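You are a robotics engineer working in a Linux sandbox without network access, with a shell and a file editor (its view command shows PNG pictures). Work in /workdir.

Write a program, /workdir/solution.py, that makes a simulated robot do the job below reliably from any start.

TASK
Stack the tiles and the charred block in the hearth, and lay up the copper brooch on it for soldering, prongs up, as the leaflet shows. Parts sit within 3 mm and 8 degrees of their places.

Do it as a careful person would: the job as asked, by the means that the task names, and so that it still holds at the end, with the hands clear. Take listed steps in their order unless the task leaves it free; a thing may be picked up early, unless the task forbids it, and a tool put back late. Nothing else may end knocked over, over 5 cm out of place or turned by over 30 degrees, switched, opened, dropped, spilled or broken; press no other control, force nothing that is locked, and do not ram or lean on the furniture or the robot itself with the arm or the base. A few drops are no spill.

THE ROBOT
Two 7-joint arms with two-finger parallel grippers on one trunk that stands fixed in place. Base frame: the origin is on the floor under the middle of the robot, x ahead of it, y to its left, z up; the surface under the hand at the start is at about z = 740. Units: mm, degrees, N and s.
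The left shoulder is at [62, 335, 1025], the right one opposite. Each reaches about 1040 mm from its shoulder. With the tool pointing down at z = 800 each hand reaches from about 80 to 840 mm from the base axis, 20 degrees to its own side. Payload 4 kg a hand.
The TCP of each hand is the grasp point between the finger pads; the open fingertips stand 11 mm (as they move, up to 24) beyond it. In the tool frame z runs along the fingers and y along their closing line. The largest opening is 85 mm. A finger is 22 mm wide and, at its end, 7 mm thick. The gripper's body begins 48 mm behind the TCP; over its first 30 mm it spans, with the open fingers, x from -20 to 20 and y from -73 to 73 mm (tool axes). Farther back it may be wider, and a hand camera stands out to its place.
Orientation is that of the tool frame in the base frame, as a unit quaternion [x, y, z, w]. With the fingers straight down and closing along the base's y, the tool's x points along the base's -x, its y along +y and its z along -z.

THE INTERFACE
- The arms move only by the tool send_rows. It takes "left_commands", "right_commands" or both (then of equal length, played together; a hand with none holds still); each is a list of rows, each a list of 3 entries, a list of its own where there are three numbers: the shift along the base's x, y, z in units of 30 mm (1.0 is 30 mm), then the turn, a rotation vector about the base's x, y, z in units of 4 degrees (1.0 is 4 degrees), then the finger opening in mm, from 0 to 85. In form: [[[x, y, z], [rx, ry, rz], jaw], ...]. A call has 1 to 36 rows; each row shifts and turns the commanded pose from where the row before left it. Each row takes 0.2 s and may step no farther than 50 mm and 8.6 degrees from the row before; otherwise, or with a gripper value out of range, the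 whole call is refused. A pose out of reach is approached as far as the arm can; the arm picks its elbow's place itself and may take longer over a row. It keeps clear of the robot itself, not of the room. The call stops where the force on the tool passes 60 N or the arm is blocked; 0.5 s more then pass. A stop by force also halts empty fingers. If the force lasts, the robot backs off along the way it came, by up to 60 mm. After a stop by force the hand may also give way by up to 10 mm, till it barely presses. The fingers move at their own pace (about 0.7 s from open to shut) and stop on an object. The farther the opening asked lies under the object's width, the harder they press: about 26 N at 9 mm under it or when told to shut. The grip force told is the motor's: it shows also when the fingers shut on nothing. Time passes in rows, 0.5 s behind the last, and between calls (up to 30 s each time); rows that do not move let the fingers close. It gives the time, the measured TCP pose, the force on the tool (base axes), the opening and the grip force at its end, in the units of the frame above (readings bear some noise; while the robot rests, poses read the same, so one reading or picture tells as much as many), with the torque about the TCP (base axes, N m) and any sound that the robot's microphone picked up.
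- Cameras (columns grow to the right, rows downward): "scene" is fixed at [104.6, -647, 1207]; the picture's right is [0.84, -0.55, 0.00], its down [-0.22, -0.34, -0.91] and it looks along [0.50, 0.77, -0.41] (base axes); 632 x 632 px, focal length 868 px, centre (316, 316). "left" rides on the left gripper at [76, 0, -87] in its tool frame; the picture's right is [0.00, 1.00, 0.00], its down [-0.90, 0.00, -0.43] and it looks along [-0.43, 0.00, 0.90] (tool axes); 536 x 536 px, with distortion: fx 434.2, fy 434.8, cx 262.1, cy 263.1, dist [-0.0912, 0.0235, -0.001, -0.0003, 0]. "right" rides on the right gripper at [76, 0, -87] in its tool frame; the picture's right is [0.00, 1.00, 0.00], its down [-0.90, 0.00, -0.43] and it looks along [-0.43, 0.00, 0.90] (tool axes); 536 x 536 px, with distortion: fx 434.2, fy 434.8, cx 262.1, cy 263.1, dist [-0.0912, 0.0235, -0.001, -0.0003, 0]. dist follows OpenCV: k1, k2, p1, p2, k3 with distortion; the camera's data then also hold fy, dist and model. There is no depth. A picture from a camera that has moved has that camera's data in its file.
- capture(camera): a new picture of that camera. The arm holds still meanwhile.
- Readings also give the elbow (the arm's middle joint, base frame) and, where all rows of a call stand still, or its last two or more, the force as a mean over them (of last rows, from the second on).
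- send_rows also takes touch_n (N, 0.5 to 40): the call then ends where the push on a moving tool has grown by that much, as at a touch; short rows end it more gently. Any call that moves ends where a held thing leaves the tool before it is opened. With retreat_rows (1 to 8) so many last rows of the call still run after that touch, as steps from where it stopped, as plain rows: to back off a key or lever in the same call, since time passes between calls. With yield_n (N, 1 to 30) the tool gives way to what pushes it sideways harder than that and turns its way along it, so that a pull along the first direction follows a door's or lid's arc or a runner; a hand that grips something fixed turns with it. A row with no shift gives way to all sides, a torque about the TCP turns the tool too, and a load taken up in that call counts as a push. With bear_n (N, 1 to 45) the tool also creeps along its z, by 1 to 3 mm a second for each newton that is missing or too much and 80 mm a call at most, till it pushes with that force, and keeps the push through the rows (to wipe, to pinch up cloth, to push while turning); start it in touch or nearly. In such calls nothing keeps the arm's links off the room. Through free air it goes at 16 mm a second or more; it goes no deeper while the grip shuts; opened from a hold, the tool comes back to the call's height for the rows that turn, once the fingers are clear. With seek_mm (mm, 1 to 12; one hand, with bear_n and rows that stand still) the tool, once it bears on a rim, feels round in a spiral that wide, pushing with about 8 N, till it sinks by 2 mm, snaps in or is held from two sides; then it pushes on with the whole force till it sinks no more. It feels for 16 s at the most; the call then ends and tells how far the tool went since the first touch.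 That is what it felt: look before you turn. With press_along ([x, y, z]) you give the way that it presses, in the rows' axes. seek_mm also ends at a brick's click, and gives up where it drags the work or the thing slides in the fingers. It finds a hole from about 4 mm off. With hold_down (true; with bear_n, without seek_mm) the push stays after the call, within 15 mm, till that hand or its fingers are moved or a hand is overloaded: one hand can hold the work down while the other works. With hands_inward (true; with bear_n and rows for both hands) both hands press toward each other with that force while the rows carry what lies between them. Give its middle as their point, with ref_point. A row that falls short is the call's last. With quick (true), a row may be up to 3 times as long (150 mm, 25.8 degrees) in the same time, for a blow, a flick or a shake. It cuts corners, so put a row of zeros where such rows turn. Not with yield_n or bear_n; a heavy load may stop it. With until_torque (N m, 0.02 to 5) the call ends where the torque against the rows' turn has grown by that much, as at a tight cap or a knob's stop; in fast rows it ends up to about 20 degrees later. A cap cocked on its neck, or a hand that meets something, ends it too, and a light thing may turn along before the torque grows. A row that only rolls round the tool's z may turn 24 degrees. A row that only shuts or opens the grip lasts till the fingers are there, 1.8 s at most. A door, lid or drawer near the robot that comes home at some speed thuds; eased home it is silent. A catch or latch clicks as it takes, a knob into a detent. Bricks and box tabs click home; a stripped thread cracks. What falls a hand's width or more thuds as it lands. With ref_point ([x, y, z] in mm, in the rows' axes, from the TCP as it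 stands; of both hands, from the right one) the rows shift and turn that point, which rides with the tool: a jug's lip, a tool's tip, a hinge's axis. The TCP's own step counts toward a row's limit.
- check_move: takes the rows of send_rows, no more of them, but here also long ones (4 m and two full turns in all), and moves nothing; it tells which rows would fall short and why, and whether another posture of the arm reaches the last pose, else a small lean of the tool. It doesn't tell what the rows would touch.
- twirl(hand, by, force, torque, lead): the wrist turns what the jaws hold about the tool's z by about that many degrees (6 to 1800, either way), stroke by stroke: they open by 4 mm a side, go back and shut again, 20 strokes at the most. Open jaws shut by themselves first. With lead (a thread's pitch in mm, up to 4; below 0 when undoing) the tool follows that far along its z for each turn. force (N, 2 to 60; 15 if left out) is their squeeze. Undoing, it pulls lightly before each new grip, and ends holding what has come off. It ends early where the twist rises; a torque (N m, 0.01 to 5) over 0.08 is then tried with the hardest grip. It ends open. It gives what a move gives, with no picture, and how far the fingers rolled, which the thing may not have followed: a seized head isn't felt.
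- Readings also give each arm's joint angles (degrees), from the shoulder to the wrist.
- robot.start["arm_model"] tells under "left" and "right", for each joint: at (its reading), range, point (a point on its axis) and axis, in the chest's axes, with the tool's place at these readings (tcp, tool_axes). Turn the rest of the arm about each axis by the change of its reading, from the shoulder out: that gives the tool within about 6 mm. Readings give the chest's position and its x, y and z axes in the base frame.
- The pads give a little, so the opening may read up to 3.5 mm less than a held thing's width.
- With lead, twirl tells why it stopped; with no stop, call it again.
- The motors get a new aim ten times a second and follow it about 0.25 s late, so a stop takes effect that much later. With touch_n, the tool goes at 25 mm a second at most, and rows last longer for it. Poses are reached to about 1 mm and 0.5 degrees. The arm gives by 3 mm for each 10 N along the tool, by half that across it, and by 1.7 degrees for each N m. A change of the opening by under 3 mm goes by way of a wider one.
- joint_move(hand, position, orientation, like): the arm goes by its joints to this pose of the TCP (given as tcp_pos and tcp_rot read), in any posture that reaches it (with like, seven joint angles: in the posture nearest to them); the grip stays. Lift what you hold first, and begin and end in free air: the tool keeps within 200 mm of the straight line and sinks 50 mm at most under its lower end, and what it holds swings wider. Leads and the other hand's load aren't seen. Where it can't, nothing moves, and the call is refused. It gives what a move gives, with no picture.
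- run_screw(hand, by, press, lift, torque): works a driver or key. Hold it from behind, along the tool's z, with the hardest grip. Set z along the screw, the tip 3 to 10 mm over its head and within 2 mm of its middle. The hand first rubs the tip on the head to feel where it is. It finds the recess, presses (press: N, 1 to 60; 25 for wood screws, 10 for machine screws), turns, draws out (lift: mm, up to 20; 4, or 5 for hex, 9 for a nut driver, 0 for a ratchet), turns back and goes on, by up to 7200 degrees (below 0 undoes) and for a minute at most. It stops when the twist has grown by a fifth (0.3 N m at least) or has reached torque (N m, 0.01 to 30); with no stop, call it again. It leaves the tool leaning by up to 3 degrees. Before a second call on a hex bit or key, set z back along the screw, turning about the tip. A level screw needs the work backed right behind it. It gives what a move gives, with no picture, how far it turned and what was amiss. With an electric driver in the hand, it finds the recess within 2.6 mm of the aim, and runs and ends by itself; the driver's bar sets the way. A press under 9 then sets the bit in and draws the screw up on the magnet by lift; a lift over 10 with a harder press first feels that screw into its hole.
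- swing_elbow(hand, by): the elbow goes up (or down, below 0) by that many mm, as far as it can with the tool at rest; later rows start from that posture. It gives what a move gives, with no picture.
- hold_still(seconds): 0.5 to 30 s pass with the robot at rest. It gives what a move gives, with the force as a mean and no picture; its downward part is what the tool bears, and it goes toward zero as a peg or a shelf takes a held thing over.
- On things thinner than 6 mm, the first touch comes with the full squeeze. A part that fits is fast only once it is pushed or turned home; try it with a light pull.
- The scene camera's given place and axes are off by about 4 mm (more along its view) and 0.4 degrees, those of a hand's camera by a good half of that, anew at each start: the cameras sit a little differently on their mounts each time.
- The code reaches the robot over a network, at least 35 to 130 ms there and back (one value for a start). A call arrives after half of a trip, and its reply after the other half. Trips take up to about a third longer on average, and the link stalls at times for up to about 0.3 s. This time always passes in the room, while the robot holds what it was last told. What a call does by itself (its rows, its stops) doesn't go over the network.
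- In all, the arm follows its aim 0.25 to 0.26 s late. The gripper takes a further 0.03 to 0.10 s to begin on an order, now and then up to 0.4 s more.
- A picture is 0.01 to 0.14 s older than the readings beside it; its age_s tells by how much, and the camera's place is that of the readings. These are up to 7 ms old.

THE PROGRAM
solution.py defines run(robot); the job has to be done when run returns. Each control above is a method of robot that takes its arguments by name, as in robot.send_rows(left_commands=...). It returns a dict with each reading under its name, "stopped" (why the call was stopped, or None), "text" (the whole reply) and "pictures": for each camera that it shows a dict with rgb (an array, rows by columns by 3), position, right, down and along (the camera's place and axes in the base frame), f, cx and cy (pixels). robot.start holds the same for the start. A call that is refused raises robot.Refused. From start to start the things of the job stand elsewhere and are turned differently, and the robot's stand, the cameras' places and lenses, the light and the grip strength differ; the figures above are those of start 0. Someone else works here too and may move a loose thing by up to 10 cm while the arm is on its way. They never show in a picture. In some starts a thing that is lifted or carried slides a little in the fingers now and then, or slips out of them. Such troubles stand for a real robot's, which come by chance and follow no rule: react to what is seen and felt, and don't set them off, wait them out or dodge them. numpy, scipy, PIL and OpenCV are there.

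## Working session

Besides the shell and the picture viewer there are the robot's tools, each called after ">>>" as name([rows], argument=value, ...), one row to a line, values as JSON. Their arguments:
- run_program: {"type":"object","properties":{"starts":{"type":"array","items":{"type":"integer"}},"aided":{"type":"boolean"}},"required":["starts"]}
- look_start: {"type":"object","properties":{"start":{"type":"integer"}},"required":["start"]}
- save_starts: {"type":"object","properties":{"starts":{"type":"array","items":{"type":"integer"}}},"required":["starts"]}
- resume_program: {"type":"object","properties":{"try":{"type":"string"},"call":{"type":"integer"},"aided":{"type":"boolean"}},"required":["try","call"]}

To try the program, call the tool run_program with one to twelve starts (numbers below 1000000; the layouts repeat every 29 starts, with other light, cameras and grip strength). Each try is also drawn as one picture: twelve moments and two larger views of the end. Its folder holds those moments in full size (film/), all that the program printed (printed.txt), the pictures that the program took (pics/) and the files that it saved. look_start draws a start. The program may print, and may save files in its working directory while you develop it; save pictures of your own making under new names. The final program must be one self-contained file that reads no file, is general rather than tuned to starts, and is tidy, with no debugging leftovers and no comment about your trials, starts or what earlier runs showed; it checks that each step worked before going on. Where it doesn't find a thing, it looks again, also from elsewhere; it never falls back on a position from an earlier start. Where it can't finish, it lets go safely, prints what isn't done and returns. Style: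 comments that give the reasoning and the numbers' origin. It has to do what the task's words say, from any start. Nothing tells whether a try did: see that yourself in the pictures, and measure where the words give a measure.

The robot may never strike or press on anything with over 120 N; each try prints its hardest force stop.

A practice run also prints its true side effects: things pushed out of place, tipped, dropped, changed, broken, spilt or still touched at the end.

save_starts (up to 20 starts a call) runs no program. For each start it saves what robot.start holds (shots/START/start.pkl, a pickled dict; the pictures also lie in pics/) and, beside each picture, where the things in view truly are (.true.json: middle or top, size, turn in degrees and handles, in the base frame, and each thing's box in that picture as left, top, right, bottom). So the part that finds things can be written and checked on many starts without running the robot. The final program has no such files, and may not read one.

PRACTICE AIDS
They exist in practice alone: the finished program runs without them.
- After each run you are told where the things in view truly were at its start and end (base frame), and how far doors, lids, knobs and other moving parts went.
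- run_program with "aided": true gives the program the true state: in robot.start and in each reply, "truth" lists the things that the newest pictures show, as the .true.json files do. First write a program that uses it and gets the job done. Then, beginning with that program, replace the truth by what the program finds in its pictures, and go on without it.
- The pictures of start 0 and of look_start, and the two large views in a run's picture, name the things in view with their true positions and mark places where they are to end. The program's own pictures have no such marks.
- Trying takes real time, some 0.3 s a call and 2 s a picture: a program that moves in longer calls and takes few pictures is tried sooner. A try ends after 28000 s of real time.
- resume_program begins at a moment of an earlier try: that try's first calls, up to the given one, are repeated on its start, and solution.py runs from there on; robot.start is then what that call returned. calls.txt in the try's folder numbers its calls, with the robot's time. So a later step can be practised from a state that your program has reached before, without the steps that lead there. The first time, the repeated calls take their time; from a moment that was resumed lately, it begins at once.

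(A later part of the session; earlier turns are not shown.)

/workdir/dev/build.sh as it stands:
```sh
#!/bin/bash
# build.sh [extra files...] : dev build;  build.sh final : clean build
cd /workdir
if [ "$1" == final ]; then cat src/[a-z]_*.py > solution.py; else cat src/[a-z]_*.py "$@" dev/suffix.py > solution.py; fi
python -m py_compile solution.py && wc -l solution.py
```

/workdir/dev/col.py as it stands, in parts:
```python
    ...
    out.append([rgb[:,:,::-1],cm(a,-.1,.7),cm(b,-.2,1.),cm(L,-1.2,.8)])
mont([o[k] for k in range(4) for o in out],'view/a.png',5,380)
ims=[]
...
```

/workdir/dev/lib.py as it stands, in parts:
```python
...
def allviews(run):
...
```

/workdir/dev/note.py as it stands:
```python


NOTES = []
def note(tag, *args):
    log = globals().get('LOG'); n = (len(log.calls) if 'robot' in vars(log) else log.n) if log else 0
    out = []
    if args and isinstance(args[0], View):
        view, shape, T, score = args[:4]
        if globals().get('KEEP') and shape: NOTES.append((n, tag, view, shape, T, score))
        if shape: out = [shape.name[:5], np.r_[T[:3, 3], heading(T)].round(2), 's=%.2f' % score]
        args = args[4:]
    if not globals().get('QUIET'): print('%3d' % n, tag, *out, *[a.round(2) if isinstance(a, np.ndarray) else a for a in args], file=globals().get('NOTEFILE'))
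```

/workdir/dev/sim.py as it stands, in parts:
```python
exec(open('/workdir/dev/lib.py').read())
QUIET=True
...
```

```bash
cd /workdir; sed -n 401,770p src/e_job.py; cat dev/suffix.py dev/lib.py dev/sub.py
```

```text
    def ways(self, part, holds, turns=None, skews=(0,), trim=0):
        """The ways to pick the part with one of these holds, the easiest first."""
        shape, found = part.shape, []
        near, wide = self.heights(3, part, trim), self.heights(10, part)
        for turn, hold, skew in itertools.product(
                turns or range(0, 360, shape.period), holds, skews):
            T = part.T @ pose(yaw=turn + skew) @ hold
            arms = [arm for arm in self.arms if arm.reaches(T, lift=35)]
            if not arms:
                continue
            points = apply(T, hand_points(round(opening(shape, skew))))
            if skew:  # the fingers turn the part into line as they close
                points = np.vstack([points, apply(part.T @ pose(z=1, yaw=skew), shape.rims[:, :3])])
            if clearance(points, near) > 0:
                cost = (12 * tilt(T @ DOWN) + 20 * abs(skew) + 5 * abs(hold[0, 3])
                        + 300 * (clearance(points, wide) < 0))
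                found += [Way(cost + 0.3 * self.effort(arm, T), arm, turn, hold, skew)
                          for arm in arms]
        return sorted(found, key=lambda way: way.cost)

    def seats(self, arm, shape, grip):
        """The free seats that the arm reaches with this grip, as poses on their parent."""
        fitting, ground = FITTINGS[shape], grown(self.ground, 8)
        parent, found = self.placed(fitting.parent)[0], []
        for seat in fitting.seats:
            T = parent.T @ seat @ inv(grip)
            if (all(apart(parent.T @ seat, thing.T) > 10 for thing in self.placed(shape))
                    and arm.reaches(T, lift=35)
                    and clearance(apply(T, hand_points(round(fitting.width))), ground) > 5):
                found.append(seat)
        return sorted(found, key=lambda seat: self.effort(arm, parent.T @ seat @ inv(grip)))

    def route(self, part):
        """A way to pick the part, and a seat that the arm reaches with that hold; else None."""
        lean = FITTINGS[part.shape].lean
        for way in self.ways(part, [grasp(part.shape, pitch) for pitch in range(-lean, lean + 1, 5)]):
            for seat in self.seats(way.arm, part.shape, inv(way.hold)):
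                return way, seat
        return None

    def ferries(self, part):
        """The ways to pick an awkward part: a leaning hand reaches farther, if need be askew."""
        shape, long = part.shape, part.shape in (TILE, BLOCK)
        holds = [grasp(shape, pitch) for pitch in range(-50, 56, 5)]
        if part.propped and long:  # its middle may lie right beside something
            holds = [pose(x * shape.half[0], 0, z) @ grasp(shape, pitch) for pitch in (-25, 0, 25)
                     for x in (-0.5, -0.25, 0, 0.25, 0.5) for z in (0, 2.5)]
        turns = range(0, 360, 90) if shape is PLATE else None  # each side of its collar
        skews = (-10, 10, -20, 20, -28, 28) * long
        # The chart draws a leaflet up to 14 mm too wide. The hand may try that room, by touch.
        return (self.ways(part, holds, turns) or self.ways(part, holds, turns, skews)
                or self.ways(part, holds, turns, (0, *skews), trim=14))

    def rightings(self, part, swing=75):
        """Ways to pick a fallen setting, with its attitude after a swing about the closing line.

        The hand leans by over 30 degrees before and after; the part tips the last 15 by itself.
        """
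        shape, found = part.shape, []
        reserve = middle(part)[2] - apply(part.T, shape.rims[:, :3])[:, 2].min() - 1.8
        leans = (-35, -28, 40, 45, 50) if swing else (-30, -15, 1, 15, 30, 45)
        for turn, lean in itertools.product(range(0, 360, 90), leans):
            T = part.T @ pose(yaw=turn)
            frame = pose(*middle(part), np.degrees(np.arctan2(-T[0, 1], T[1, 1])))
            attitude = pose(pitch=-swing * np.sign(lean)) @ inv(frame) @ T
            rise = abs(attitude[2, 2]) if shape is TUBE else attitude[2, 2] - T[2, 2]
            if abs(T[2, 1]) > 0.2 or (swing and rise < 0.5):
                continue
            # The part's middle lies 1.5 mm within the pads' end, as far from their lower corner
            # as the table allows: then their other corner hangs least low after the swing.
            angle = np.radians(lean)
            inward = min(PAD, (reserve - 1.5 * np.cos(angle)) / abs(np.sin(angle)))
            hold = inv(T) @ frame @ pose(pitch=lean) @ DOWN @ pose(
                np.sign(lean) * (PAD - inward), 0, 1.5 - fingertip(FITTINGS[shape].width))
            found += [(way.cost - 15 * lean * bool(swing), way, attitude)
                      for way in self.ways(part, [hold], [turn])]
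        return [choice[1:] for choice in sorted(found, key=lambda choice: choice[0])]

    def spots(self, arm, attitude):
        """Free places on the table for the held part, near to both the hand and the hearth."""
        part, hearth = arm.held, self.stack[0].T
        near = self.heights(10, part)
        room = CELL * cv2.distanceTransform((near == 0).astype(np.uint8), cv2.DIST_L2, 5)
        free = (room > norm(part.shape.half) + 15) & (GRID[..., 0] > 390)  # the table's front
        hand = apply(inv(arm.grip), hand_points(round(arm.opened)))
        low = apply(attitude, np.vstack([hand, part.shape.rims[:, :3]]))[:, 2].min()
        facing = heading(arm.tool @ arm.grip @ inv(attitude))
        for xy in sorted(GRID[::14, ::14][free[::14, ::14]], key=lambda xy: (
                norm(xy - arm.tool[:2, 3]) + 1.2 * norm(xy - hearth[:2, 3])))[:120]:
            for turn in sorted(range(-180, 180, 30), key=abs):
                place = pose(*xy, self.table - low, facing + turn) @ attitude
                T = place @ inv(arm.grip)
                if arm.reaches(T, lift=40) and clearance(apply(place, hand), near) > -2:
                    yield place

    def spot(self, arm, attitude):
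        """A free place from which, if that can be had, a hand takes the part straight on."""
        part, places = arm.held, []
        for place in self.spots(arm, attitude):
            if sum(apart(place, other) < 1 for other in places) < 3 or fallen(part):
                places.append(place)
                part.T = settled(part.shape, place, self.table)
                if self.rightings(part) if fallen(part) else self.route(part):
                    return place
        if not places:
            raise Trouble(f"there is no room to set the {part.shape.name} down")
        return places[0]

    # ------------------------------------------------------------------ handling

    def pick(self, part, way):
        arm, shape, fitting = way.arm, part.shape, FITTINGS[part.shape]
        part.T = part.T @ pose(yaw=way.turn)  # it looks the same so, and lies as the hold wants
        hold = pose(yaw=way.skew) @ way.hold
        note('PICK', shape.name, arm.name, part.T[:2, 3], way.turn, 'lean %.0f' % tilt(part.T @ hold @ DOWN), way.skew)
        arm.jaw = arm.opened = opening(shape, way.skew)
        spread = FREE if part.propped else sliding(part.T)
        for _ in range(3):
            self.travel(arm, shifted(part.T @ hold, *(shape.height + 6) * upward(part.T)))
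            if not self.remeasure(arm.look(), part, 5, spread, (-2, -1, 0, 1, 2), CLEAR):
                raise Trouble(f"the {shape.name} is no longer where it was")
            goal = part.T @ hold
            stopped = arm.move(shifted(goal, *shape.height * upward(part.T)), goal, step=2, touch_n=2)
            note('at depth', offset(goal, arm.tool), bool(stopped))
            if not stopped:
                break
            if arm.tool[2, 3] < goal[2, 3] + 1.5:  # the fingertips met what the part rests on
                arm.move(shifted(arm.tool, z=1.2))
                break
        else:
            raise Trouble(f"the fingers touch something on their way down to the {shape.name}")
        arm.set_jaw(fitting.width - 9)
        note('closed', arm.width, arm.reading[arm.name + '_grip_force'], arm.reading[arm.name + '_contact_force'])
        # The pads give, so that the opening reads up to 3.5 mm less than the part's width.
        if not -4.5 < arm.width - fitting.width < 2 + arm.opened - opening(shape):
            raise Trouble(f"the fingers shut to {arm.width:.1f} mm on the {shape.name}")
        view = arm.look()
        # The pads have centred the part, and turned it into line as far as friction lets them.
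        aimed = arm.tool @ inv(way.hold)
        part.T = nudged(aimed, offset(aimed, part.T) * (1, 0, 1, 0, 1, 0))
        spread = np.maximum(0.6 * spread, 0.25)
        turns = range(min(0, -way.skew) - 1, max(0, -way.skew) + 2)
        if not self.remeasure(view, part, 4 + abs(way.skew) / 3, spread, turns):
            raise Trouble(f"the {shape.name} does not show between the fingers")
        arm.held, arm.grip = part, inv(arm.tool) @ part.T

    def check_grip(self, arm, view):
        """Measures the held part anew; tells whether it has stayed put between the pads."""
        part, others = arm.held, self.others(arm.held)
        expected = part.T = arm.tool @ arm.grip
        guesses = [expected @ pose(pitch=pitch) for pitch in range(-12, 13, 3)]
        score, T = 0, expected
        for _, T in view.scan(part.shape, guesses, 5, others, axes=expected[:3, 1:3].T)[:1]:
            score, T, _ = view.fit(part.shape, T, (0.3, 0.3, 0.5, 0.5, 3, 1), others, expected)
        note('grip', view, part.shape, T, score, offset(expected, T), arm.width)
        if score < DIM:
            return False
        part.T, arm.grip = T, inv(arm.tool) @ T
        # A slide along the camera's line of sight does not show, so a part that slid is set down.
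        return norm(offset(expected, T) / (1, 1, 1, 3, 3, 3)) < 2

    def lower(self, arm, place, beyond):
        """Lowers the held part onto the place till it touches; gives how high above it that is."""
        above = (arm.tool @ arm.grip)[2, 3] - place[2, 3]
        goal = place @ inv(arm.grip)
        # Rows of 0.6 mm keep the push to a few N in the 0.25 s that a stop takes.
        stopped = arm.move(shifted(goal, z=above - 1.2), shifted(goal, z=-beyond),
                           step=0.6, touch_n=1.5)
        note('lowered', offset(place, arm.tool @ arm.grip), arm.reading[arm.name + '_contact_force'], stopped and stopped[:16])
        if not arm.holds():
            raise Trouble(f"the {arm.held.shape.name} slipped from the fingers")
        return (arm.tool @ arm.grip)[2, 3] - place[2, 3]

    def let_go(self, arm, jaw):
        part = arm.held
        part.T = arm.tool @ arm.grip
        arm.set_jaw(jaw)
        arm.held = None
        arm.move(shifted(arm.tool, z=4), shifted(arm.tool, z=part.shape.height + 12), step=8)

    def set_down(self, arm, attitude=np.eye(4)):
        """Puts the held part on the table, where it will be measured anew."""
        part, place = arm.held, self.spot(arm, attitude)
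        note('SET DOWN', place[:3, 3])
        self.travel(arm, shifted(place, z=38) @ inv(arm.grip))
        self.check_grip(arm, arm.look())
        arm.move(shifted(place, z=10) @ inv(arm.grip), step=4, touch_n=2)
        self.lower(arm, place, beyond=8)
        self.let_go(arm, arm.opened)
        part.T = pose(*middle(part)[:2], self.table, heading(part.T))
        part.shape = None if part.shape in SETTINGS else part.shape
        part.measured = part.propped = False
        self.identify(arm.look(), part)

    def seat(self, arm, seat):
        """Brings the held part into the seat and leaves it there."""
        part, fitting = arm.held, FITTINGS[arm.held.shape]
        parent = self.placed(fitting.parent)[0]
        note('SEAT', part.shape.name, arm.name)
        self.travel(arm, shifted(parent.T @ seat, z=fitting.rim + 24) @ inv(arm.grip))
        for _ in range(8):  # the arm scatters by as much as the seat has play
            place, aim = self.line_up(arm, parent, seat)
            if self.lower(arm, aim, beyond=2.5) < fitting.rim / 2 - 0.6:
                break
            arm.move(shifted(arm.tool, z=3.5), step=2)
        else:
            raise Trouble(f"the {part.shape.name} did not go into its seat")
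        self.let_go(arm, fitting.width + 2 * fitting.gap)
        self.loose.remove(part)
        self.stack.append(part)
        part.T, part.seat = place, seat
        self.review()

    def line_up(self, arm, parent, seat):
        """Steers the held part to just over the seat's rim; gives the seat and where to aim."""
        part, fitting = arm.held, FITTINGS[arm.held.shape]
        for look in itertools.count():
            view = arm.look()
            if not self.check_grip(arm, view):
                raise Trouble(f"the {part.shape.name} has moved in the fingers")
            if not self.remeasure(view, parent, 2, (1.5, 1.5, 0.3, 0.15, 0.15, 1)):
                raise Trouble(f"the {parent.shape.name} does not show")
            place = parent.T @ seat
            miss = offset(place, part.T)
            note('miss', miss)
            # The arm overshoots small corrections, so only 0.6 of each is asked for.
            aim = nudged(place, np.clip(0.4 * miss, -0.4, 0.4) * (1, 1, 0, 1, 1, 1))
            if look == 4 or (miss[2] < fitting.rim + 7 and norm(miss[:2]) < fitting.play):
                return place, aim
            # It also ignores steps under 0.7 mm, so each correction comes with one in height.
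            height = fitting.rim + (2.5 if miss[2] > fitting.rim + 3.3 else 4)
            arm.move(shifted(aim, z=height) @ inv(arm.grip), step=3, touch_n=2)

    def in_seat(self, view, part):
        """Whether the picture shows the part within the 3 mm and 8 degrees that the task allows."""
        place = part.T = self.placed(FITTINGS[part.shape].parent)[0].T @ part.seat
        shows = self.remeasure(view, part, 2, (1, 1, 0.3, 0.3, 0.3, 3), (-3, -1.5, 0, 1.5, 3))
        return shows and apart(place, part.T) < 3 and abs(offset(place, part.T)[5]) < 8

    def review(self):
        """Checks the work from straight above, and keeps that view in case a part drops on it."""
        point, distance = self.stack[-1].T[:3, 3] * (0, 0, 1), 215 if self.placed(PLATE) else 300
        point[:2] = self.stack[0].T[:2, 3]
        arm, T = min(((arm, T) for arm in self.arms  # the camera leans by 25 degrees on its mount
                      for T in self.viewpoints(arm, point, distance, (25, 15, 5))),
                     key=lambda choice: self.effort(*choice) - 20 * tilt(choice[1] @ DOWN))
        view = self.look_from(arm, T)
        note('REVIEW', arm.name)
        for part in self.stack[1:]:
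            covered = any(FITTINGS[other.shape].parent is part.shape for other in self.stack[1:])
            if not (self.in_seat(view, part) or covered or part.shape is TILE and self.placed(BLOCK)):
                second = self.look_at(middle(part), 160 if part.shape in SETTINGS else 230)
                if not (second and self.in_seat(second, part)):
                    self.stack.remove(part)
                    raise Trouble(f"the {part.shape.name} does not sit in its place")
        self.overview = arm, T, view

    def rescue(self, part):
        """Pinches a setting that lies anyhow on the hearth, and takes it to the table."""
        shape, heights, choices = part.shape, self.heights(2, part), []
        jaw = round(2 * norm([shape.half[0], shape.height / 2])) + 6  # its diagonal, and the error
        for yaw, lean, aside, rise in itertools.product(
                range(0, 360, 15), (0, -20, 20, 40), (0, -6, 6), (3, 5.5, 8)):
            T = part.T @ pose(z=rise + PAD * abs(np.sin(np.radians(lean))), yaw=yaw, pitch=lean)
            T = T @ DOWN @ pose(aside, 0, -fingertip(jaw))
            if clearance(apply(T, hand_points(jaw)), heights) > 1.5:
                choices += [(30 * rise + 8 * abs(lean) + 8 * abs(aside) + 0.2 * self.effort(arm, T), arm, T)
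                            for arm in self.arms if arm.reaches(T, lift=35)]
        if not choices:
            return False
        _, arm, T = min(choices, key=lambda choice: choice[0])
        note('RESCUE', shape.name, part.T[:3, 3], offset(part.T, T @ pose(z=fingertip(jaw)) @ DOWN))
        arm.jaw = arm.opened = jaw
        self.travel(arm, shifted(T, z=shape.height + 10))
        note('over', arm.look(), shape, part.T, 0)
        stopped = arm.move(T, step=1.5, touch_n=2)
        if stopped and arm.tool[2, 3] > T[2, 3] + 3:
            raise Trouble(f"the fingers touch something on their way down to the {shape.name}")
        arm.set_jaw(FITTINGS[shape].width - 9)
        note('closed', arm.width, offset(T, arm.tool))
        if arm.width < FITTINGS[shape].width - 4:
            raise Trouble(f"the fingers shut to {arm.width:.1f} mm on the {shape.name}")
        arm.held, arm.grip = part, inv(arm.tool) @ part.T
        self.set_down(arm)
        return True

    def handle(self, part):
        """Takes the part to its seat, or else to where that can be done; tells if it could."""
        if part.propped and part.shape in SETTINGS:
            return self.rescue(part)
        if fallen(part):
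            choices = self.rightings(part) or self.rightings(part, swing=0)
        elif not part.propped and (route := self.route(part)):
            way, seat = route
            self.pick(part, way)
            self.seat(way.arm, seat)
            return True
        else:
            choices = [(way, np.eye(4)) for way in self.ferries(part)]
        for way, attitude in choices[:1]:
            self.pick(part, way)
            self.set_down(way.arm, attitude)
        return bool(choices)

    def advance(self, shape):
        """One move toward the next step of the leaflet."""
        found = False
        for part in self.find(shape):
            found = True
            if self.handle(part):
                return
            if part.propped:  # it may lie in the others' way
                break
        raise Trouble(f"neither hand can get at the {shape.name}" if found else
                      f"no {shape.name} was found")

    def recover(self):
        """Leaves nothing in the fingers and lifts the hand clear."""
        arm = self.busy
        if arm is None:
            return
        if arm.holds():
            with contextlib.suppress(Trouble):
                self.set_down(arm)
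        arm.held = None
        arm.set_jaw(max(arm.jaw, arm.width + 6))
        arm.move(shifted(arm.tool, z=50), step=15)

    def work(self):
        failures, charted = 0, False
        while self.undone() and failures < 5:
            try:
                if not charted:
                    self.survey()
                    charted = True
                if not self.stack:
                    raise Trouble("the hearth was not found")
                if not self.stack[0].measured:
                    self.calibrate()
                    self.review()
                steps = self.undone()
                for _ in range(8):
                    self.advance(steps[0])
                    if self.undone() != steps:
                        break
                else:
                    raise Trouble(f"the {steps[0].name} cannot be brought to its seat")
                failures = 0
            except (Trouble, self.refused) as trouble:
                note('TROUBLE', str(trouble))
                print(f"Looking again, since {trouble}.")
                failures, charted = failures + 1, False
                self.recover()
        if self.busy:
            self.busy.move(shifted(self.busy.tool, z=60))
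        print("Not done:", ", ".join(shape.name for shape in self.undone()) or "nothing")


def run(robot):
    Job(robot).work()


# ======================= development only: log every call =======================
import pickle as _pickle, time as _time, traceback as _tb
np.set_printoptions(suppress=True, precision=2, linewidth=200)
_run = run
class _Log:
    def __init__(s, robot):
        s.robot, s.start, s.Refused, s.calls = robot, robot.start, robot.Refused, []
    def __getattr__(s, name):
        def call(**kw):
            r = getattr(s.robot, name)(**kw)
            d = dict(r)
            if d.get('pictures'):
                d['pictures'] = {c: dict(p, rgb=cv2.imencode('.png', p['rgb'])[1]) for c, p in d['pictures'].items()}
            s.calls.append((name, kw, d))
            return r
        return call
def run(robot):
    global LOG, NOTEFILE
    NOTEFILE = open('notes.txt', 'w', buffering=1)
    LOG = _Log(robot); t = _time.process_time()
    try:
        _run(LOG)
    except Exception:
        print(_tb.format_exc())
    print('calls', len(LOG.calls), 'pictures', sum(c[0] == 'capture' for c in LOG.calls), 'cpu', round(_time.process_time() - t))
    _pickle.dump((robot.start, LOG.calls), open('log.pkl', 'wb'))
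import sys, os, glob, json, pickle, time
sys.path.insert(0,'/workdir/dev')
from mont import mont
for _f in sorted(glob.glob('/workdir/src/[a-z]_*.py')): exec(compile(open(_f).read(),_f,'exec'))
np.set_printoptions(suppress=True,precision=2,linewidth=220)
def shot(i): return pickle.load(open(f'/workdir/shots/{i}/start.pkl','rb'))
def truth(i):
    out={}
    for c in('scene','left','right'):
        for t in json.load(open(f'/workdir/shots/{i}/pics/000_{c}.true.json'))['things']: out[(t['name'],tuple(t['centre']))]=t
    return list(out.values())
def overlay(v,items,size=400,others=(),pad=14,col=(255,255,0)):
    uv=np.vstack([v.edges(s,T,others)[1] for s,T in items])
    im=v.rgb.astype(np.uint8)[:,:,::-1]
    if len(uv)==0: return cv2.resize(im,(size,size))
    c=(uv.min(0)+uv.max(0))/2; h=min((uv.max(0)-uv.min(0)).max()/2+pad,290); k=size/2/h
    M=np.array([[k,0,size/2-k*c[0]],[0,k,size/2-k*c[1]]]); im=cv2.warpAffine(im,M,(size,size),flags=cv2.INTER_CUBIC)
    for p in (uv-c)*k+size/2: cv2.circle(im,(int(p[0]*16),int(p[1]*16)),12,col,-1,cv2.LINE_AA,4)
    return im
def loadlog(run):
    f=glob.glob(f'/workdir/runs/{run}/log.pkl')[0]
    start,calls=pickle.load(open(f,'rb')); return start,calls
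def unpack(d):
    d=dict(d)
    if d.get('pictures'): d['pictures']={c:dict(p,rgb=cv2.imdecode(p['rgb'],1)) for c,p in d['pictures'].items()}
    return d
class End(BaseException): pass
class Replay:
    class Refused(Exception): pass
    def __init__(s,run): s.start,s.calls=loadlog(run); s.n=0
    def __getattr__(s,name):
        def call(**kw):
            if s.n>=len(s.calls) or s.calls[s.n][0]!=name: raise End(f'call {s.n}: {name} vs {s.calls[s.n][0] if s.n<len(s.calls) else None}')
            s.n+=1; return unpack(s.calls[s.n-1][2])
        return call
def allviews(run):
    r=Replay(run); arms={h:Arm(r,h) for h in('left','right')}; out=[]
    while r.n<len(r.calls):
        name,kw,d=r.calls[r.n]
        if name=='capture': v=arms[kw['camera']].look(); v.arm=kw['camera']; v.call=r.n; out.append(v)
        else:
            r.n+=1
            if 'left_tcp_pos' in d:
                for a in arms.values(): a.reading=d
    return out
def mosaic(views):
    pts=np.dstack([GRID,np.full(GRID.shape[:2],TABLE+3)]); best=np.full(GRID.shape[:2],1e9); im=np.zeros(GRID.shape[:2]+(3,),np.uint8)
    for v in views:
        d=np.where(grown(v.shows(pts.reshape(-1,3)).reshape(best.shape),-4),norm(pts-v.T[:3,3],axis=2),2e9); k=d<best
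        im[k]=sample(cv2.GaussianBlur(v.rgb,(0,0),.7),v.project(pts))[k][:,::-1]; best=np.minimum(best,d)
    return im
def drawchart(views,found,heights):
    im=mosaic(views); h=heights>0
    im[h]=im[h]*.6+.4*cv2.applyColorMap(np.clip(heights+30,0,255).astype(np.uint8),cv2.COLORMAP_TURBO)[h]
    for t in found:
        m=footprint(t.shape or TUBE,t.T,GRID,0 if t.shape else 8); im[m&~grown(m,-2)]=(0,255,0) if t.shape else (255,0,255)
    return im[::-1,::-1].copy()
exec(open('/workdir/dev/note.py').read())
def replay(runname,quiet=False):
    global LOG,KEEP,QUIET
    LOG=Replay(runname); KEEP=True; QUIET=quiet; NOTES.clear(); job=Job(LOG)
    try: job.work()
    except End as e: print('END',e)
    return job
# keep.py run : replays a run with its own solution.py, pickles nothing; returns notes
def oldreplay(runname,upto=10**9):
    src=open(f'/workdir/runs/{runname}/solution.py').read().split('# ======================= development only')[0]
    g={'KEEP':True,'QUIET':True}; exec(src,g); r=Replay(runname); r.calls=r.calls[:upto]; g['LOG']=r
    job=g['Job'](r)
    try: job.work()
    except End as e: pass
    return g['NOTES'],job,g
def sub(path,old,new,count=1):
    path='/workdir/src/'+{'a':'a_geometry.py','b':'b_vision.py','c':'c_chart.py','d':'d_arm.py','e':'e_job.py'}.get(path,path)
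    s=open(path).read(); assert s.count(old)>=1,(path,old); open(path,'w').write(s.replace(old,new,count))
def between(path,start,end,new):
    path='/workdir/src/'+{'a':'a_geometry.py','b':'b_vision.py','c':'c_chart.py','d':'d_arm.py','e':'e_job.py'}.get(path,path)
    s=open(path).read(); a=s.index(start); b=s.index(end,a); open(path,'w').write(s[:a]+new+s[b:])
```

```bash
cd /workdir; dev/build.sh dev/note.py dev/drop.py; cat dev/tr.sh
```

```text
1549 solution.py
#!/bin/bash
# tr.sh run [before] : the notes before each trouble
for r in runs/$1*; do echo "== $r"; grep -B${2:-5} TROUBLE $r/notes.txt | cut -c1-${3:-170}; done
```

>>> run_program(starts=[0,3])

```text
start 0: the program ran to its end; ended at 725 s after 434 calls; force stops 0; side effects: none; picture: runs/011_start0/film.png
truly, at the start (base frame, mm): clay hearth tile middle [466.0, 149.0, 747.0], turned 73.0 degrees; clay hearth tile middle [531.0, 265.0, 747.0], turned -166.0 degrees; pinned charred block middle [671.0, 407.0, 755.0], turned 90.0 degrees; brooch back plate middle [502.0, -55.0, 745.0], turned 42.0 degrees; round tube setting middle [539.0, 46.0, 747.0], turned -105.0 degrees; small prong setting middle [521.0, -238.0, 749.0], turned 74.0 degrees; round tube setting middle [629.0, -202.0, 747.0], turned 156.0 degrees; small prong setting middle [668.0, -159.0, 749.0], turned 79.0 degrees; round tube setting middle [499.0, 69.0, 747.0], turned -129.0 degrees; small prong setting middle [509.0, -154.0, 749.0], turned -142.0 degrees; round tube setting middle [576.0, -188.0, 747.0], turned -136.0 degrees; small prong setting middle [591.0, -147.0, 749.0], turned 103.0 degrees; large prong setting middle [574.0, -258.0, 753.0], turned 95.0 degrees; link plate middle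 [570.0, -345.0, 744.0], turned -96.0 degrees; link plate middle [655.0, -336.0, 744.0], turned -85.0 degrees; long pendant plate middle [612.0, -434.0, 745.0], turned -86.0 degrees
truly, at the end (base frame, mm): clay hearth tile middle [660.0, 103.0, 751.0], turned 90.0 degrees; clay hearth tile middle [660.0, 37.0, 751.0], turned -89.0 degrees; pinned charred block middle [667.0, 214.0, 755.0], turned -15.0 degrees; brooch back plate middle [502.0, -55.0, 745.0], turned 42.0 degrees; round tube setting middle [539.0, 46.0, 747.0], turned -105.0 degrees; small prong setting middle [521.0, -238.0, 749.0], turned 74.0 degrees; round tube setting middle [629.0, -202.0, 747.0], turned 156.0 degrees; small prong setting middle [668.0, -159.0, 749.0], turned 79.0 degrees; round tube setting middle [499.0, 69.0, 747.0], turned -129.0 degrees; small prong setting middle [509.0, -154.0, 749.0], turned -142.0 degrees; round tube setting middle [576.0, -188.0, 747.0], turned -136.0 degrees; small prong setting middle [591.0, -147.0, 749.0], turned 103.0 degrees; large prong setting middle [574.0, -258.0, 753.0], turned 95.0 degrees; brooch leaflet middle [850.0, 69.0, 873.0], turned -97.0 degrees; link plate middle [570.0, -345.0, 744.0], turned -96.0 degrees; long pendant plate middle [612.0, -434.0, 745.0], turned -86.0 degrees
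Looking again, since test drop.
Looking again, since the tile is no longer where it was.
Looking again, since the tile is no longer where it was.
Looking again, since the tile is no longer where it was.
Looking again, since test drop.
Looking again, since test drop.
Looking again, since the dropped block could not be measured.
Looking again, since the dropped block could not be measured.
Looking again, since the dropped block could not be measured.
Looking again, since the dropped block could not be measured.
Not done: block, back plate, tube setting, tube setting, tube setting, tube setting, small prong setting, small prong setting, small prong setting, small prong setting, large prong setting
calls 434 pictures 145 cpu 113

start 3: the program ran to its end; ended at 363 s after 200 calls; force stops 0; side effects: none; picture: runs/011_start3/film.png
truly, at the start (base frame, mm): clay hearth tile middle [459.0, 204.0, 747.0], turned -57.0 degrees; clay hearth tile middle [401.0, 373.0, 747.0], turned 143.0 degrees; pinned charred block middle [595.0, 363.0, 755.0], turned 76.0 degrees; brooch back plate middle [705.0, -15.0, 745.0], turned 45.0 degrees; round tube setting middle [587.0, -19.0, 747.0], turned -60.0 degrees; small prong setting middle [783.0, -118.0, 749.0], turned -138.0 degrees; round tube setting middle [690.0, -110.0, 747.0], turned 147.0 degrees; small prong setting middle [427.0, -105.0, 749.0], turned 86.0 degrees; round tube setting middle [402.0, -37.0, 747.0], turned -167.0 degrees; small prong setting middle [485.0, 20.0, 749.0], turned 2.0 degrees; round tube setting middle [549.0, -166.0, 747.0], turned 56.0 degrees; small prong setting middle [639.0, -99.0, 749.0], turned -87.0 degrees; large prong setting middle [370.0, 19.0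, 753.0], turned 77.0 degrees; link plate middle [520.0, -295.0, 744.0], turned -96.0 degrees; link plate middle [605.0, -286.0, 744.0], turned -85.0 degrees; long pendant plate middle [562.0, -384.0, 745.0], turned -86.0 degrees
truly, at the end (base frame, mm): clay hearth tile middle [550.0, 170.0, 764.0], turned -81.0 degrees; clay hearth tile middle [401.0, 373.0, 747.0], turned 143.0 degrees; pinned charred block middle [595.0, 363.0, 755.0], turned 76.0 degrees; brooch back plate middle [705.0, -15.0, 745.0], turned 45.0 degrees; round tube setting middle [587.0, -19.0, 747.0], turned -60.0 degrees; small prong setting middle [783.0, -118.0, 749.0], turned -138.0 degrees; round tube setting middle [690.0, -110.0, 747.0], turned 147.0 degrees; small prong setting middle [427.0, -105.0, 749.0], turned 86.0 degrees; round tube setting middle [402.0, -37.0, 747.0], turned -167.0 degrees; small prong setting middle [485.0, 20.0, 749.0], turned 2.0 degrees; round tube setting middle [549.0, -166.0, 747.0], turned 56.0 degrees; small prong setting middle [639.0, -99.0, 749.0], turned -87.0 degrees; large prong setting middle [370.0, 19.0, 753.0], turned 77.0 degrees; brooch leaflet middle [879.0, 135.0, 873.0], turned -88.0 degrees; link plate middle [520.0, -295.0, 744.0], turned -96.0 degrees; long pendant plate middle [562.0, -384.0, 745.0], turned -86.0 degrees
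Looking again, since test drop.
Looking again, since the dropped tile could not be measured.
Looking again, since the dropped tile could not be measured.
Looking again, since the dropped tile could not be measured.
Looking again, since the dropped tile could not be measured.
Not done: tile, tile, block, back plate, tube setting, tube setting, tube setting, tube setting, small prong setting, small prong setting, small prong setting, small prong setting, large prong setting
calls 200 pictures 68 cpu 72
```

```bash
cd /workdir; grep -n -A400 TESTDROP runs/011_start0/notes.txt | grep -v "survey\|elbow" | cut -c1-190 | head -120; echo; grep -A40 TESTDROP runs/011_start3/notes.txt | cut -c1-190 | head -40
```

```text
57: 62 TESTDROP tile 10
58- 64 TROUBLE test drop
59- 69 strays
60- 69 stray 0.69681436 [498. 152.  90.]
61- 69 stray 0.61012816 [602. 126.   0.]
62- 90 wall 636.0
64- 92 identify tile [613.96 115.1  751.93  -4.2 ] s=0.75 [('til', 0.48), ('til', 0.67), ('til', 0.56), ('til', 0.59), ('til', 0.45), ('til', 0.6), ('til', 0.38)] TILT 19 PROPPED
65- 92 PICK tile left [613.96 115.1 ] 0 lean 19 0
66- 95 remeasure tile [613.76 115.31 751.99  -4.26] s=0.39 [-0.21  0.2   0.    0.96 -0.32  0.05]
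67- 95 TROUBLE the tile is no longer where it was
68-103 strays
69-103 stray 0.71258646 [498. 152.  90.]
70-103 stray 0.60773766 [604. 126.   0.]
71-124 wall 634.0
73-126 identify tile [614.74 115.14 751.97  -4.48] s=0.76 [('til', 0.53), ('til', 0.76), ('til', 0.58), ('til', 0.58), ('til', 0.54), ('til', 0.56), ('til', 0.39)] TILT 19 PROPPED
74-126 PICK tile left [614.74 115.14] 0 lean 19 0
75-129 remeasure tile [614.68 115.04 750.73  -4.49] s=0.56 [-0.14 -0.49 -1.14 -0.49 -0.23  0.06]
76-129 TROUBLE the tile is no longer where it was
77-137 strays
78-137 stray 0.7078696 [498. 152.  90.]
79-137 stray 0.59330577 [640. 102.   0.]
82-159 wall 636.0
84-161 identify tile [646.31 110.99 750.11  -8.93] s=0.60 [('til', 0.45), ('til', 0.57), ('til', 0.59), ('til', 0.52), ('til', 0.51), ('til', 0.58), ('til', 0.59)] TILT 16 PROPPED
85-161 PICK tile left [646.31 110.99] 180 lean 16 0
86-166 remeasure tile [646.4  111.59 750.77 170.64] s=0.32 [-0.12 -0.72  0.52  0.63  0.88 -0.26]
87-166 TROUBLE the tile is no longer where it was
88-171 strays
89-171 stray 0.70756036 [498. 152.  90.]
90-171 stray 0.60906106 [628. 102.   0.]
91-192 wall 636.0
93-194 identify tile [614.49 113.12 747.45  -4.57] s=0.97 [('til', 0.44), ('til', 0.97), ('til', 0.86), ('til', 0.62), ('til', 0.54), ('til', 0.86), ('til', 0.49)] TILT 3 PROPPED
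94-194 PICK tile left [614.49 113.12] 180 lean 3 0
95-199 remeasure tile [615.16 113.62 748.53 176.29] s=1.00 [-0.68 -0.57  1.04 -2.38 -1.07  0.81]
96-200 at depth [-0.52 -0.13 -0.71 -0.06  0.26  0.17] False
97-201 closed 50.4 23.7 [-0.5, 0.7, 0.2]
98-202 remeasure tile [614.91 112.69 749.09 176.22] s=1.09 [ 0.18  0.95  0.62  3.53 -1.19 -0.01]
99-202 SET DOWN [430.   140.   740.27]
100-204 grip tile [429.57 140.77 778.42 176.31] s=1.11 [-0.    0.02  0.03  0.06  0.02  0.03] 50.4
101-206 lowered [-0.21  0.62  0.05  0.11 -0.08  0.09] [0.1, 0.7, -2.1] stopped in row 1
102-209 identify tile [430.14 139.73 740.08 176.21] s=1.09 [('til', 1.09)]  
103-209 PICK tile left [430.14 139.73] 0 lean 0 0
104-212 remeasure tile [429.84 139.61 739.91 176.29] s=1.11 [ 0.29  0.14 -0.17 -0.    0.07  0.08]
105-213 at depth [ 0.79 -0.17 -0.65 -0.19 -0.09 -0.01] False
106-214 closed 49.8 22.6 [0.5, -0.1, 1.4]
107-215 remeasure tile [429.49 139.36 739.77 176.16] s=1.13 [ 0.34  0.23 -0.14  0.04  0.21 -0.11]
108-215 SEAT tile left
109-218 grip tile [660.2  104.   772.4  179.89] s=1.01 [-0.06 -0.01  0.02  0.05  0.06 -0.01] 49.8
110-218 remeasure heart [660.15  70.7  740.27  90.02] s=1.08 [ 0.49  0.38 -0.01 -0.03  0.1   0.14]
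111-218 miss [-0.08 -0.25 28.19  0.04 -0.3  -0.13]
112-220 grip tile [ 660.51  103.9   750.97 -179.63] s=1.02 [-0.04  0.03  0.05 -0.    0.01 -0.03] 49.8
113-220 remeasure heart [660.06  70.94 740.05  90.09] s=1.08 [ 0.24  0.09 -0.22  0.02  0.2   0.07]
114-220 miss [-0.51  0.09  7.09 -0.22 -0.27  0.28]
115-221 lowered [ 0.34  0.68  0.49 -0.01 -0.05  0.17] [-0.1, 0.2, -0.2] stopped in row 1
116-225 REVIEW left
117-225 remeasure tile [660.69 103.16 743.92 179.92] s=1.02 [-0.68  0.8   0.04 -0.12  0.02 -0.17]
118-227 identify tile [531.84 265.72 740.18 103.81] s=1.05 [('til', 1.05)]  
119-227 PICK tile left [531.84 265.72] 0 lean 0 0
120-231 remeasure tile [531.88 265.71 740.04 103.5 ] s=1.10 [-0.02 -0.04 -0.15 -0.01  0.05 -0.31]
121-232 at depth [ 0.23  0.17 -1.05  0.28  0.06 -0.11] False
122-233 closed 49.9 23.9 [-0.3, 0.5, -0.2]
123-234 remeasure tile [531.51 265.45 739.78 103.42] s=1.09 [-0.17  0.25 -0.26 -0.02  0.25 -0.14]
124:234 TESTDROP tile 45
125-237 TROUBLE test drop
126-241 strays
127-241 stray 0.66676223 [522. 240. 130.]
128-241 stray 0.6004198 [614. 100. 160.]
129-261 wall 634.0
131-263 identify tile [626.27  98.58 756.45 158.42] s=0.81 [('til', 0.47), ('til', 0.81), ('til', 0.81), ('til', 0.73), ('til', 0.61), ('til', 0.81), ('til', 0.56)] TILT 4 PROPPED
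132-263 PICK tile left [626.27  98.58] 0 lean 4 0
133-267 remeasure tile [625.45  98.7  758.49 159.66] s=0.94 [ 0.68  0.13  2.09 -1.53 -1.5   1.18]
134-268 at depth [ 0.11 -1.11  0.34 -0.08 -0.12  0.3 ] False
135-269 closed 49.8 23.7 [0.1, 0.0, 0.2]
136-270 remeasure tile [625.46  98.01 758.98 159.28] s=1.05 [-0.26  0.9   0.51  2.88 -1.5  -0.18]
137-270 SET DOWN [514.   196.   740.27]
138-272 grip tile [515.34 196.04 777.16 159.48] s=1.00 [-0.24 -0.35 -1.05 -0.3   0.42  0.27] 49.8
139-274 lowered [-0.71 -0.39  2.35 -0.09 -0.04  0.23] [-0.3, 0.3, 0.5] stopped in row 1
140-277 identify tile [514.5  195.6  740.23 159.43] s=1.12 [('til', 1.12)]  
141-277 PICK tile left [514.5 195.6] 0 lean 0 0
142-280 remeasure tile [514.5  195.96 740.12 159.39] s=1.13 [ 0.13 -0.33 -0.11 -0.01  0.05 -0.04]
143-281 at depth [-0.08 -0.13 -0.34  0.08  0.13  0.05] False
144-282 closed 50.2 23.3 [0.5, -1.1, -0.5]
145-283 remeasure tile [514.32 195.58 739.69 159.34] s=1.09 [ 0.03  0.23 -0.43 -0.04  0.3   0.03]
146-283 SEAT tile left
147-286 grip tile [ 660.27   36.23  773.07 -180.  ] s=1.02 [ 0.03 -0.05 -0.09 -0.08  0.09 -0.04] 50.2
148-286 remeasure heart [660.36  70.98 740.39  90.06] s=1.03 [ 0.04 -0.3   0.34 -0.02 -0.   -0.03]
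149-286 miss [ 0.11  1.92 28.5  -0.07  0.19 -0.06]
150-288 grip tile [659.95  37.97 751.22 179.88] s=1.01 [-0.22  0.07  0.42 -0.15  0.33 -0.12] 50.2
151-288 remeasure heart [660.26  70.88 740.53  90.2 ] s=1.06 [-0.1   0.1   0.14 -0.02  0.01  0.14]
152-288 miss [ 0.42 -0.03  6.52 -0.24  0.48 -0.33]
153-289 lowered [-0.37 -0.2   0.32 -0.04 -0.06  0.26] [-0.6, -0.9, -0.5] stopped in row 1
154-293 REVIEW left
155-293 remeasure tile [660.78 102.7  744.35 179.82] s=1.02 [-0.64  1.21 -0.01 -0.04 -0.03 -0.39]
156-293 remeasure tile [ 660.59   37.42  744.89 -179.62] s=1.06 [-0.22  0.49  0.18  0.21  0.01  0.17]
157-295 identify block [671.84 408.52 740.14  90.02] s=0.96 [('blo', 0.96)]  
158-295 PICK block left [671.84 408.52] 180 lean 0 0
159-297 remeasure block [671.36 408.33 740.46 -89.94] s=0.94 [ 0.2  -0.48  0.32  0.   -0.09  0.05]
160-298 at depth [0.05 0.42 0.18 0.09 0.2  0.17] False
161-299 closed 58.2 23.3 [0.3, 0.4, 0.0]
162-300 remeasure block [672.23 408.26 740.68 -89.99] s=0.90 [ 0.07  0.23  0.22  0.05  0.08 -0.05]
163:300 TESTDROP block 119
164-303 SHORT [665.5  173.21 802.93] [660.43  71.27 817.58] [ 54.26  86.43 -14.71   0.09   0.51  54.75] [28.1, 58.2, 31.6, 63.0, -29.1, 66.2, 37.7]
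165-303 TROUBLE test drop
166-307 strays
167-307 stray 0.60643274 [630. 316.   0.]
168-307 stray 0.5971164 [692. 182.   0.]
169-327 wall 636.0
171-329 identify block [674.81 203.08 754.57 -14.89] s=0.45 [('blo', 0.13), ('blo', 0.23), ('blo', 0.25), ('blo', 0.27), ('blo', 0.25), ('blo', 0.45), ('blo', 0.22)] TILT 15 PROPPED
172-332 identify block [674.44 205.26 753.96 -14.66] s=0.52 [('blo', 0.24), ('blo', 0.48), ('blo', 0.48), ('blo', 0.37), ('blo', 0.52), ('blo', 0.35), ('blo', 0.43)] TILT 21 PROPPED
173-335 identify block [690.83 200.24 761.8   -6.95] s=0.40 [('blo', 0.27), ('blo', 0.32), ('blo', 0.36), ('blo', 0.22), ('blo', 0.4), ('blo', 0.37), ('blo', 0.14)] TILT 20 PROPPED
174-335 TROUBLE the dropped block could not be measured
175-339 strays
176-339 stray 0.627653 [692. 180.   0.]
177-359 wall 636.0
179-361 identify block [686.12 189.97 766.75 -14.87] s=0.31 [('blo', 0.27), ('blo', 0.23), ('blo', 0.25), ('blo', 0.25), ('blo', 0.26), ('blo', 0.23), ('blo', 0.13)]  PROPPED
180-364 identify block [689.2  196.16 762.71 -13.42] s=0.49 [('blo', 0.35), ('blo', 0.47), ('blo', 0.38), ('blo', 0.42), ('blo', 0.2), ('blo', 0.49), ('blo', 0.47)] TILT 5 PROPPED
181-367 identify block [684.17 171.26 757.03  -6.76] s=0.37 [('blo', 0.25), ('blo', 0.24), ('blo', 0.23), ('blo', 0.25), ('blo', 0.18), ('blo', 0.13), ('blo', 0.26)] TILT 17 PROPPED
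182-367 TROUBLE the dropped block could not be measured
183-371 strays
184-371 stray 0.64237773 [648. 316.   0.]
185-371 stray 0.5773216 [690. 180.   0.]

 62 TESTDROP tile 26
 64 TROUBLE test drop
 69 strays
 69 stray 0.7197167 [450. -52.  75.]
 69 stray 0.6515629 [448. 204.  90.]
 69 stray 0.6837867 [500. 206.  90.]
 69 stray 0.647378 [570. 184.   0.]
 90 wall 688.0
 90 survey [('tile', 402, 374), ('back ', 704, -16), ('block', 596, 366), ('?', 784, -118), ('?', 370, 19), ('?', 486, 21), ('?', 692, -110), ('?', 641, -99), ('?', 550, -166), ('?', 588, -1
 92 identify tile [555.28 202.77 797.91  -1.16] s=0.24 [('til', 0.21), ('til', 0.17), ('til', 0.21), ('til', 0.18), ('til', 0.22), ('til', 0.23), ('til', 0.16)] TILT 6 PROPPED
 95 identify tile [551.62 165.34 788.85  12.01] s=0.40 [('til', 0.38), ('til', 0.19), ('til', 0.26), ('til', 0.24), ('til', 0.12), ('til', 0.33), ('til', 0.12)] TILT 29 PROPPED
 98 identify tile [590.4  195.54 803.01  -0.86] s=0.56 [('til', 0.32), ('til', 0.38), ('til', 0.43), ('til', 0.29), ('til', 0.56), ('til', 0.39), ('til', 0.39)] TILT 32 PROPPED
 98 TROUBLE the dropped tile could not be measured
102 strays
102 stray 0.6631085 [448. 202.  90.]
102 stray 0.69157666 [500. 208.  90.]
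102 stray 0.6528925 [566. 164.  10.]
123 wall 686.0
123 survey [('tile', 402, 374), ('back ', 702, -14), ('block', 598, 374), ('?', 785, -118), ('?', 371, 19), ('?', 641, -99), ('?', 486, 21), ('?', 428, -104), ('?', 692, -110), ('?', 550, -1
125 identify tile [548.73 147.48 815.57   7.93] s=0.50 [('til', 0.25), ('til', 0.29), ('til', 0.44), ('til', 0.4), ('til', 0.45), ('til', 0.33), ('til', 0.24)] TILT 25 PROPPED
128 identify tile [548.22 157.46 785.63  25.63] s=0.50 [('til', 0.38), ('til', 0.5), ('til', 0.32), ('til', 0.32), ('til', 0.34), ('til', 0.39), ('til', 0.38)] TILT 40 PROPPED
131 identify tile [557.96 167.12 740.51   1.06] s=0.47 [('til', 0.47), ('til', 0.4), ('til', 0.41), ('til', 0.4), ('til', 0.35), ('til', 0.34), ('til', 0.38)]  
131 TROUBLE the dropped tile could not be measured
135 strays
135 stray 0.65300333 [448. 202.  90.]
135 stray 0.6888769 [500. 208.  90.]
135 stray 0.6406837 [568. 164.  10.]
156 wall 686.0
156 survey [('tile', 402, 374), ('back ', 702, -14), ('block', 598, 370), ('?', 785, -118), ('?', 370, 19), ('?', 640, -99), ('?', 486, 21), ('?', 692, -110), ('?', 550, -166), ('?', 589, -1
158 identify tile [575.88 149.17 786.76   1.01] s=0.47 [('til', 0.3), ('til', 0.44), ('til', 0.29), ('til', 0.25), ('til', 0.2), ('til', 0.23), ('til', 0.2)] TILT 14 PROPPED
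161 identify tile [547.65 159.46 781.88  22.92] s=0.58 [('til', 0.47), ('til', 0.58), ('til', 0.35), ('til', 0.5), ('til', 0.47), ('til', 0.32), ('til', 0.57)] TILT 38 PROPPED
164 identify tile [559.51 166.4  740.51   5.3 ] s=0.48 [('til', 0.48), ('til', 0.4), ('til', 0.44), ('til', 0.4), ('til', 0.4), ('til', 0.42), ('til', 0.38)]  
164 TROUBLE the dropped tile could not be measured
168 strays
168 stray 0.6562046 [448. 202.  90.]
168 stray 0.69452715 [500. 210.  90.]
168 stray 0.64510685 [568. 164.  10.]
189 wall 686.0
189 survey [('tile', 402, 374), ('back ', 704, -16), ('block', 596, 366), ('?', 370, 19), ('?', 784, -118), ('?', 485, 21), ('?', 692, -110), ('?', 641, -98), ('?', 588, -18), ('?', 549, -16
191 identify tile [567.81 149.39 801.42   0.95] s=0.53 [('til', 0.29), ('til', 0.29), ('til', 0.5), ('til', 0.53), ('til', 0.3), ('til', 0.32), ('til', 0.35)] TILT 20 PROPPED
```

View /workdir/runs/011_start3/film.png

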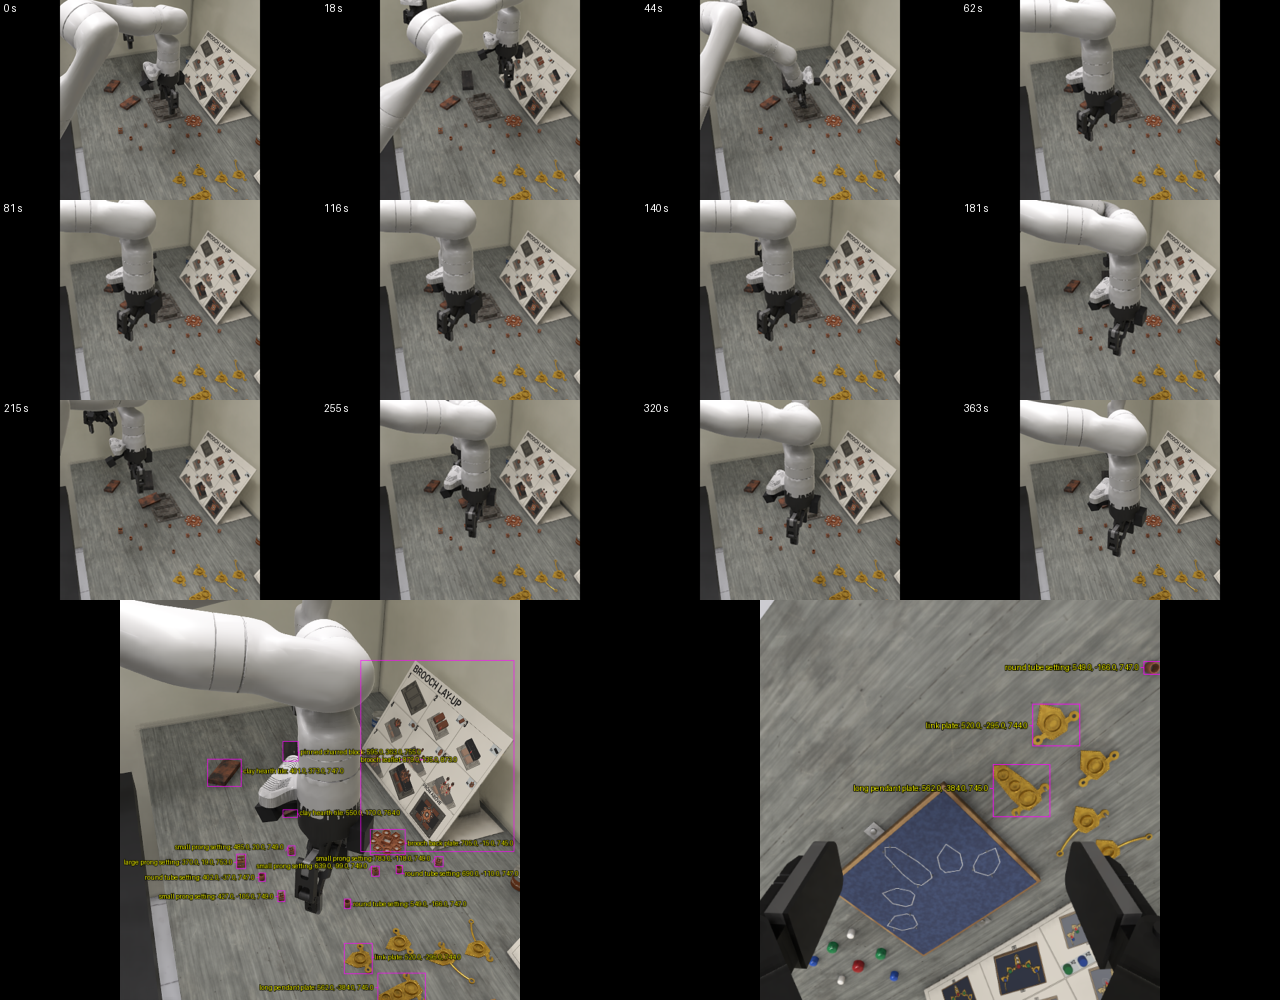

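```bash
cd /workdir; cat dev/mont.py; cat > /tmp/v1.py <<'E'
exec(open('/workdir/dev/lib.py').read())
ims=[]
for run,calls in (('011_start3',(68,91,94,97)),('011_start0',(68,91,94,193)),('011_start0',(306,328,331,334))):
    vs=allviews(run)
    for c in calls:
        v=min(vs,key=lambda v:abs(v.call-c)); im=cv2.resize(v.rgb.astype(np.uint8)[:,:,::-1],(400,400)); cv2.putText(im,str(v.call),(5,20),0,.6,(0,255,255),2); ims.append(im)
cv2.imwrite('view/a.png',np.vstack([np.hstack(ims[i:i+4]) for i in range(0,12,4)]))
E
timeout 300 python /tmp/v1.py
```

```text
import sys, cv2, numpy as np
def mont(files, out, cols=3, size=None, labels=None):
    ims=[cv2.imread(f) if isinstance(f,str) else f for f in files]
    if size: ims=[cv2.resize(i,(size,int(size*i.shape[0]/i.shape[1])),interpolation=cv2.INTER_AREA if size<i.shape[1] else cv2.INTER_CUBIC) for i in ims]
    h=max(i.shape[0] for i in ims); w=max(i.shape[1] for i in ims)
    rows=(len(ims)+cols-1)//cols
    M=np.zeros((rows*h,cols*w,3),np.uint8)
    for k,i in enumerate(ims):
        r,c=divmod(k,cols); M[r*h:r*h+i.shape[0],c*w:c*w+i.shape[1]]=i
        if labels: cv2.putText(M,str(labels[k]),(c*w+4,r*h+16),0,0.55,(0,255,255),2)
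    cv2.imwrite(out,M)
if __name__=='__main__':
    mont(sys.argv[4:],sys.argv[1],int(sys.argv[2]),int(sys.argv[3]) or None,[f.split('/')[-1][:-4] for f in sys.argv[4:]])
```

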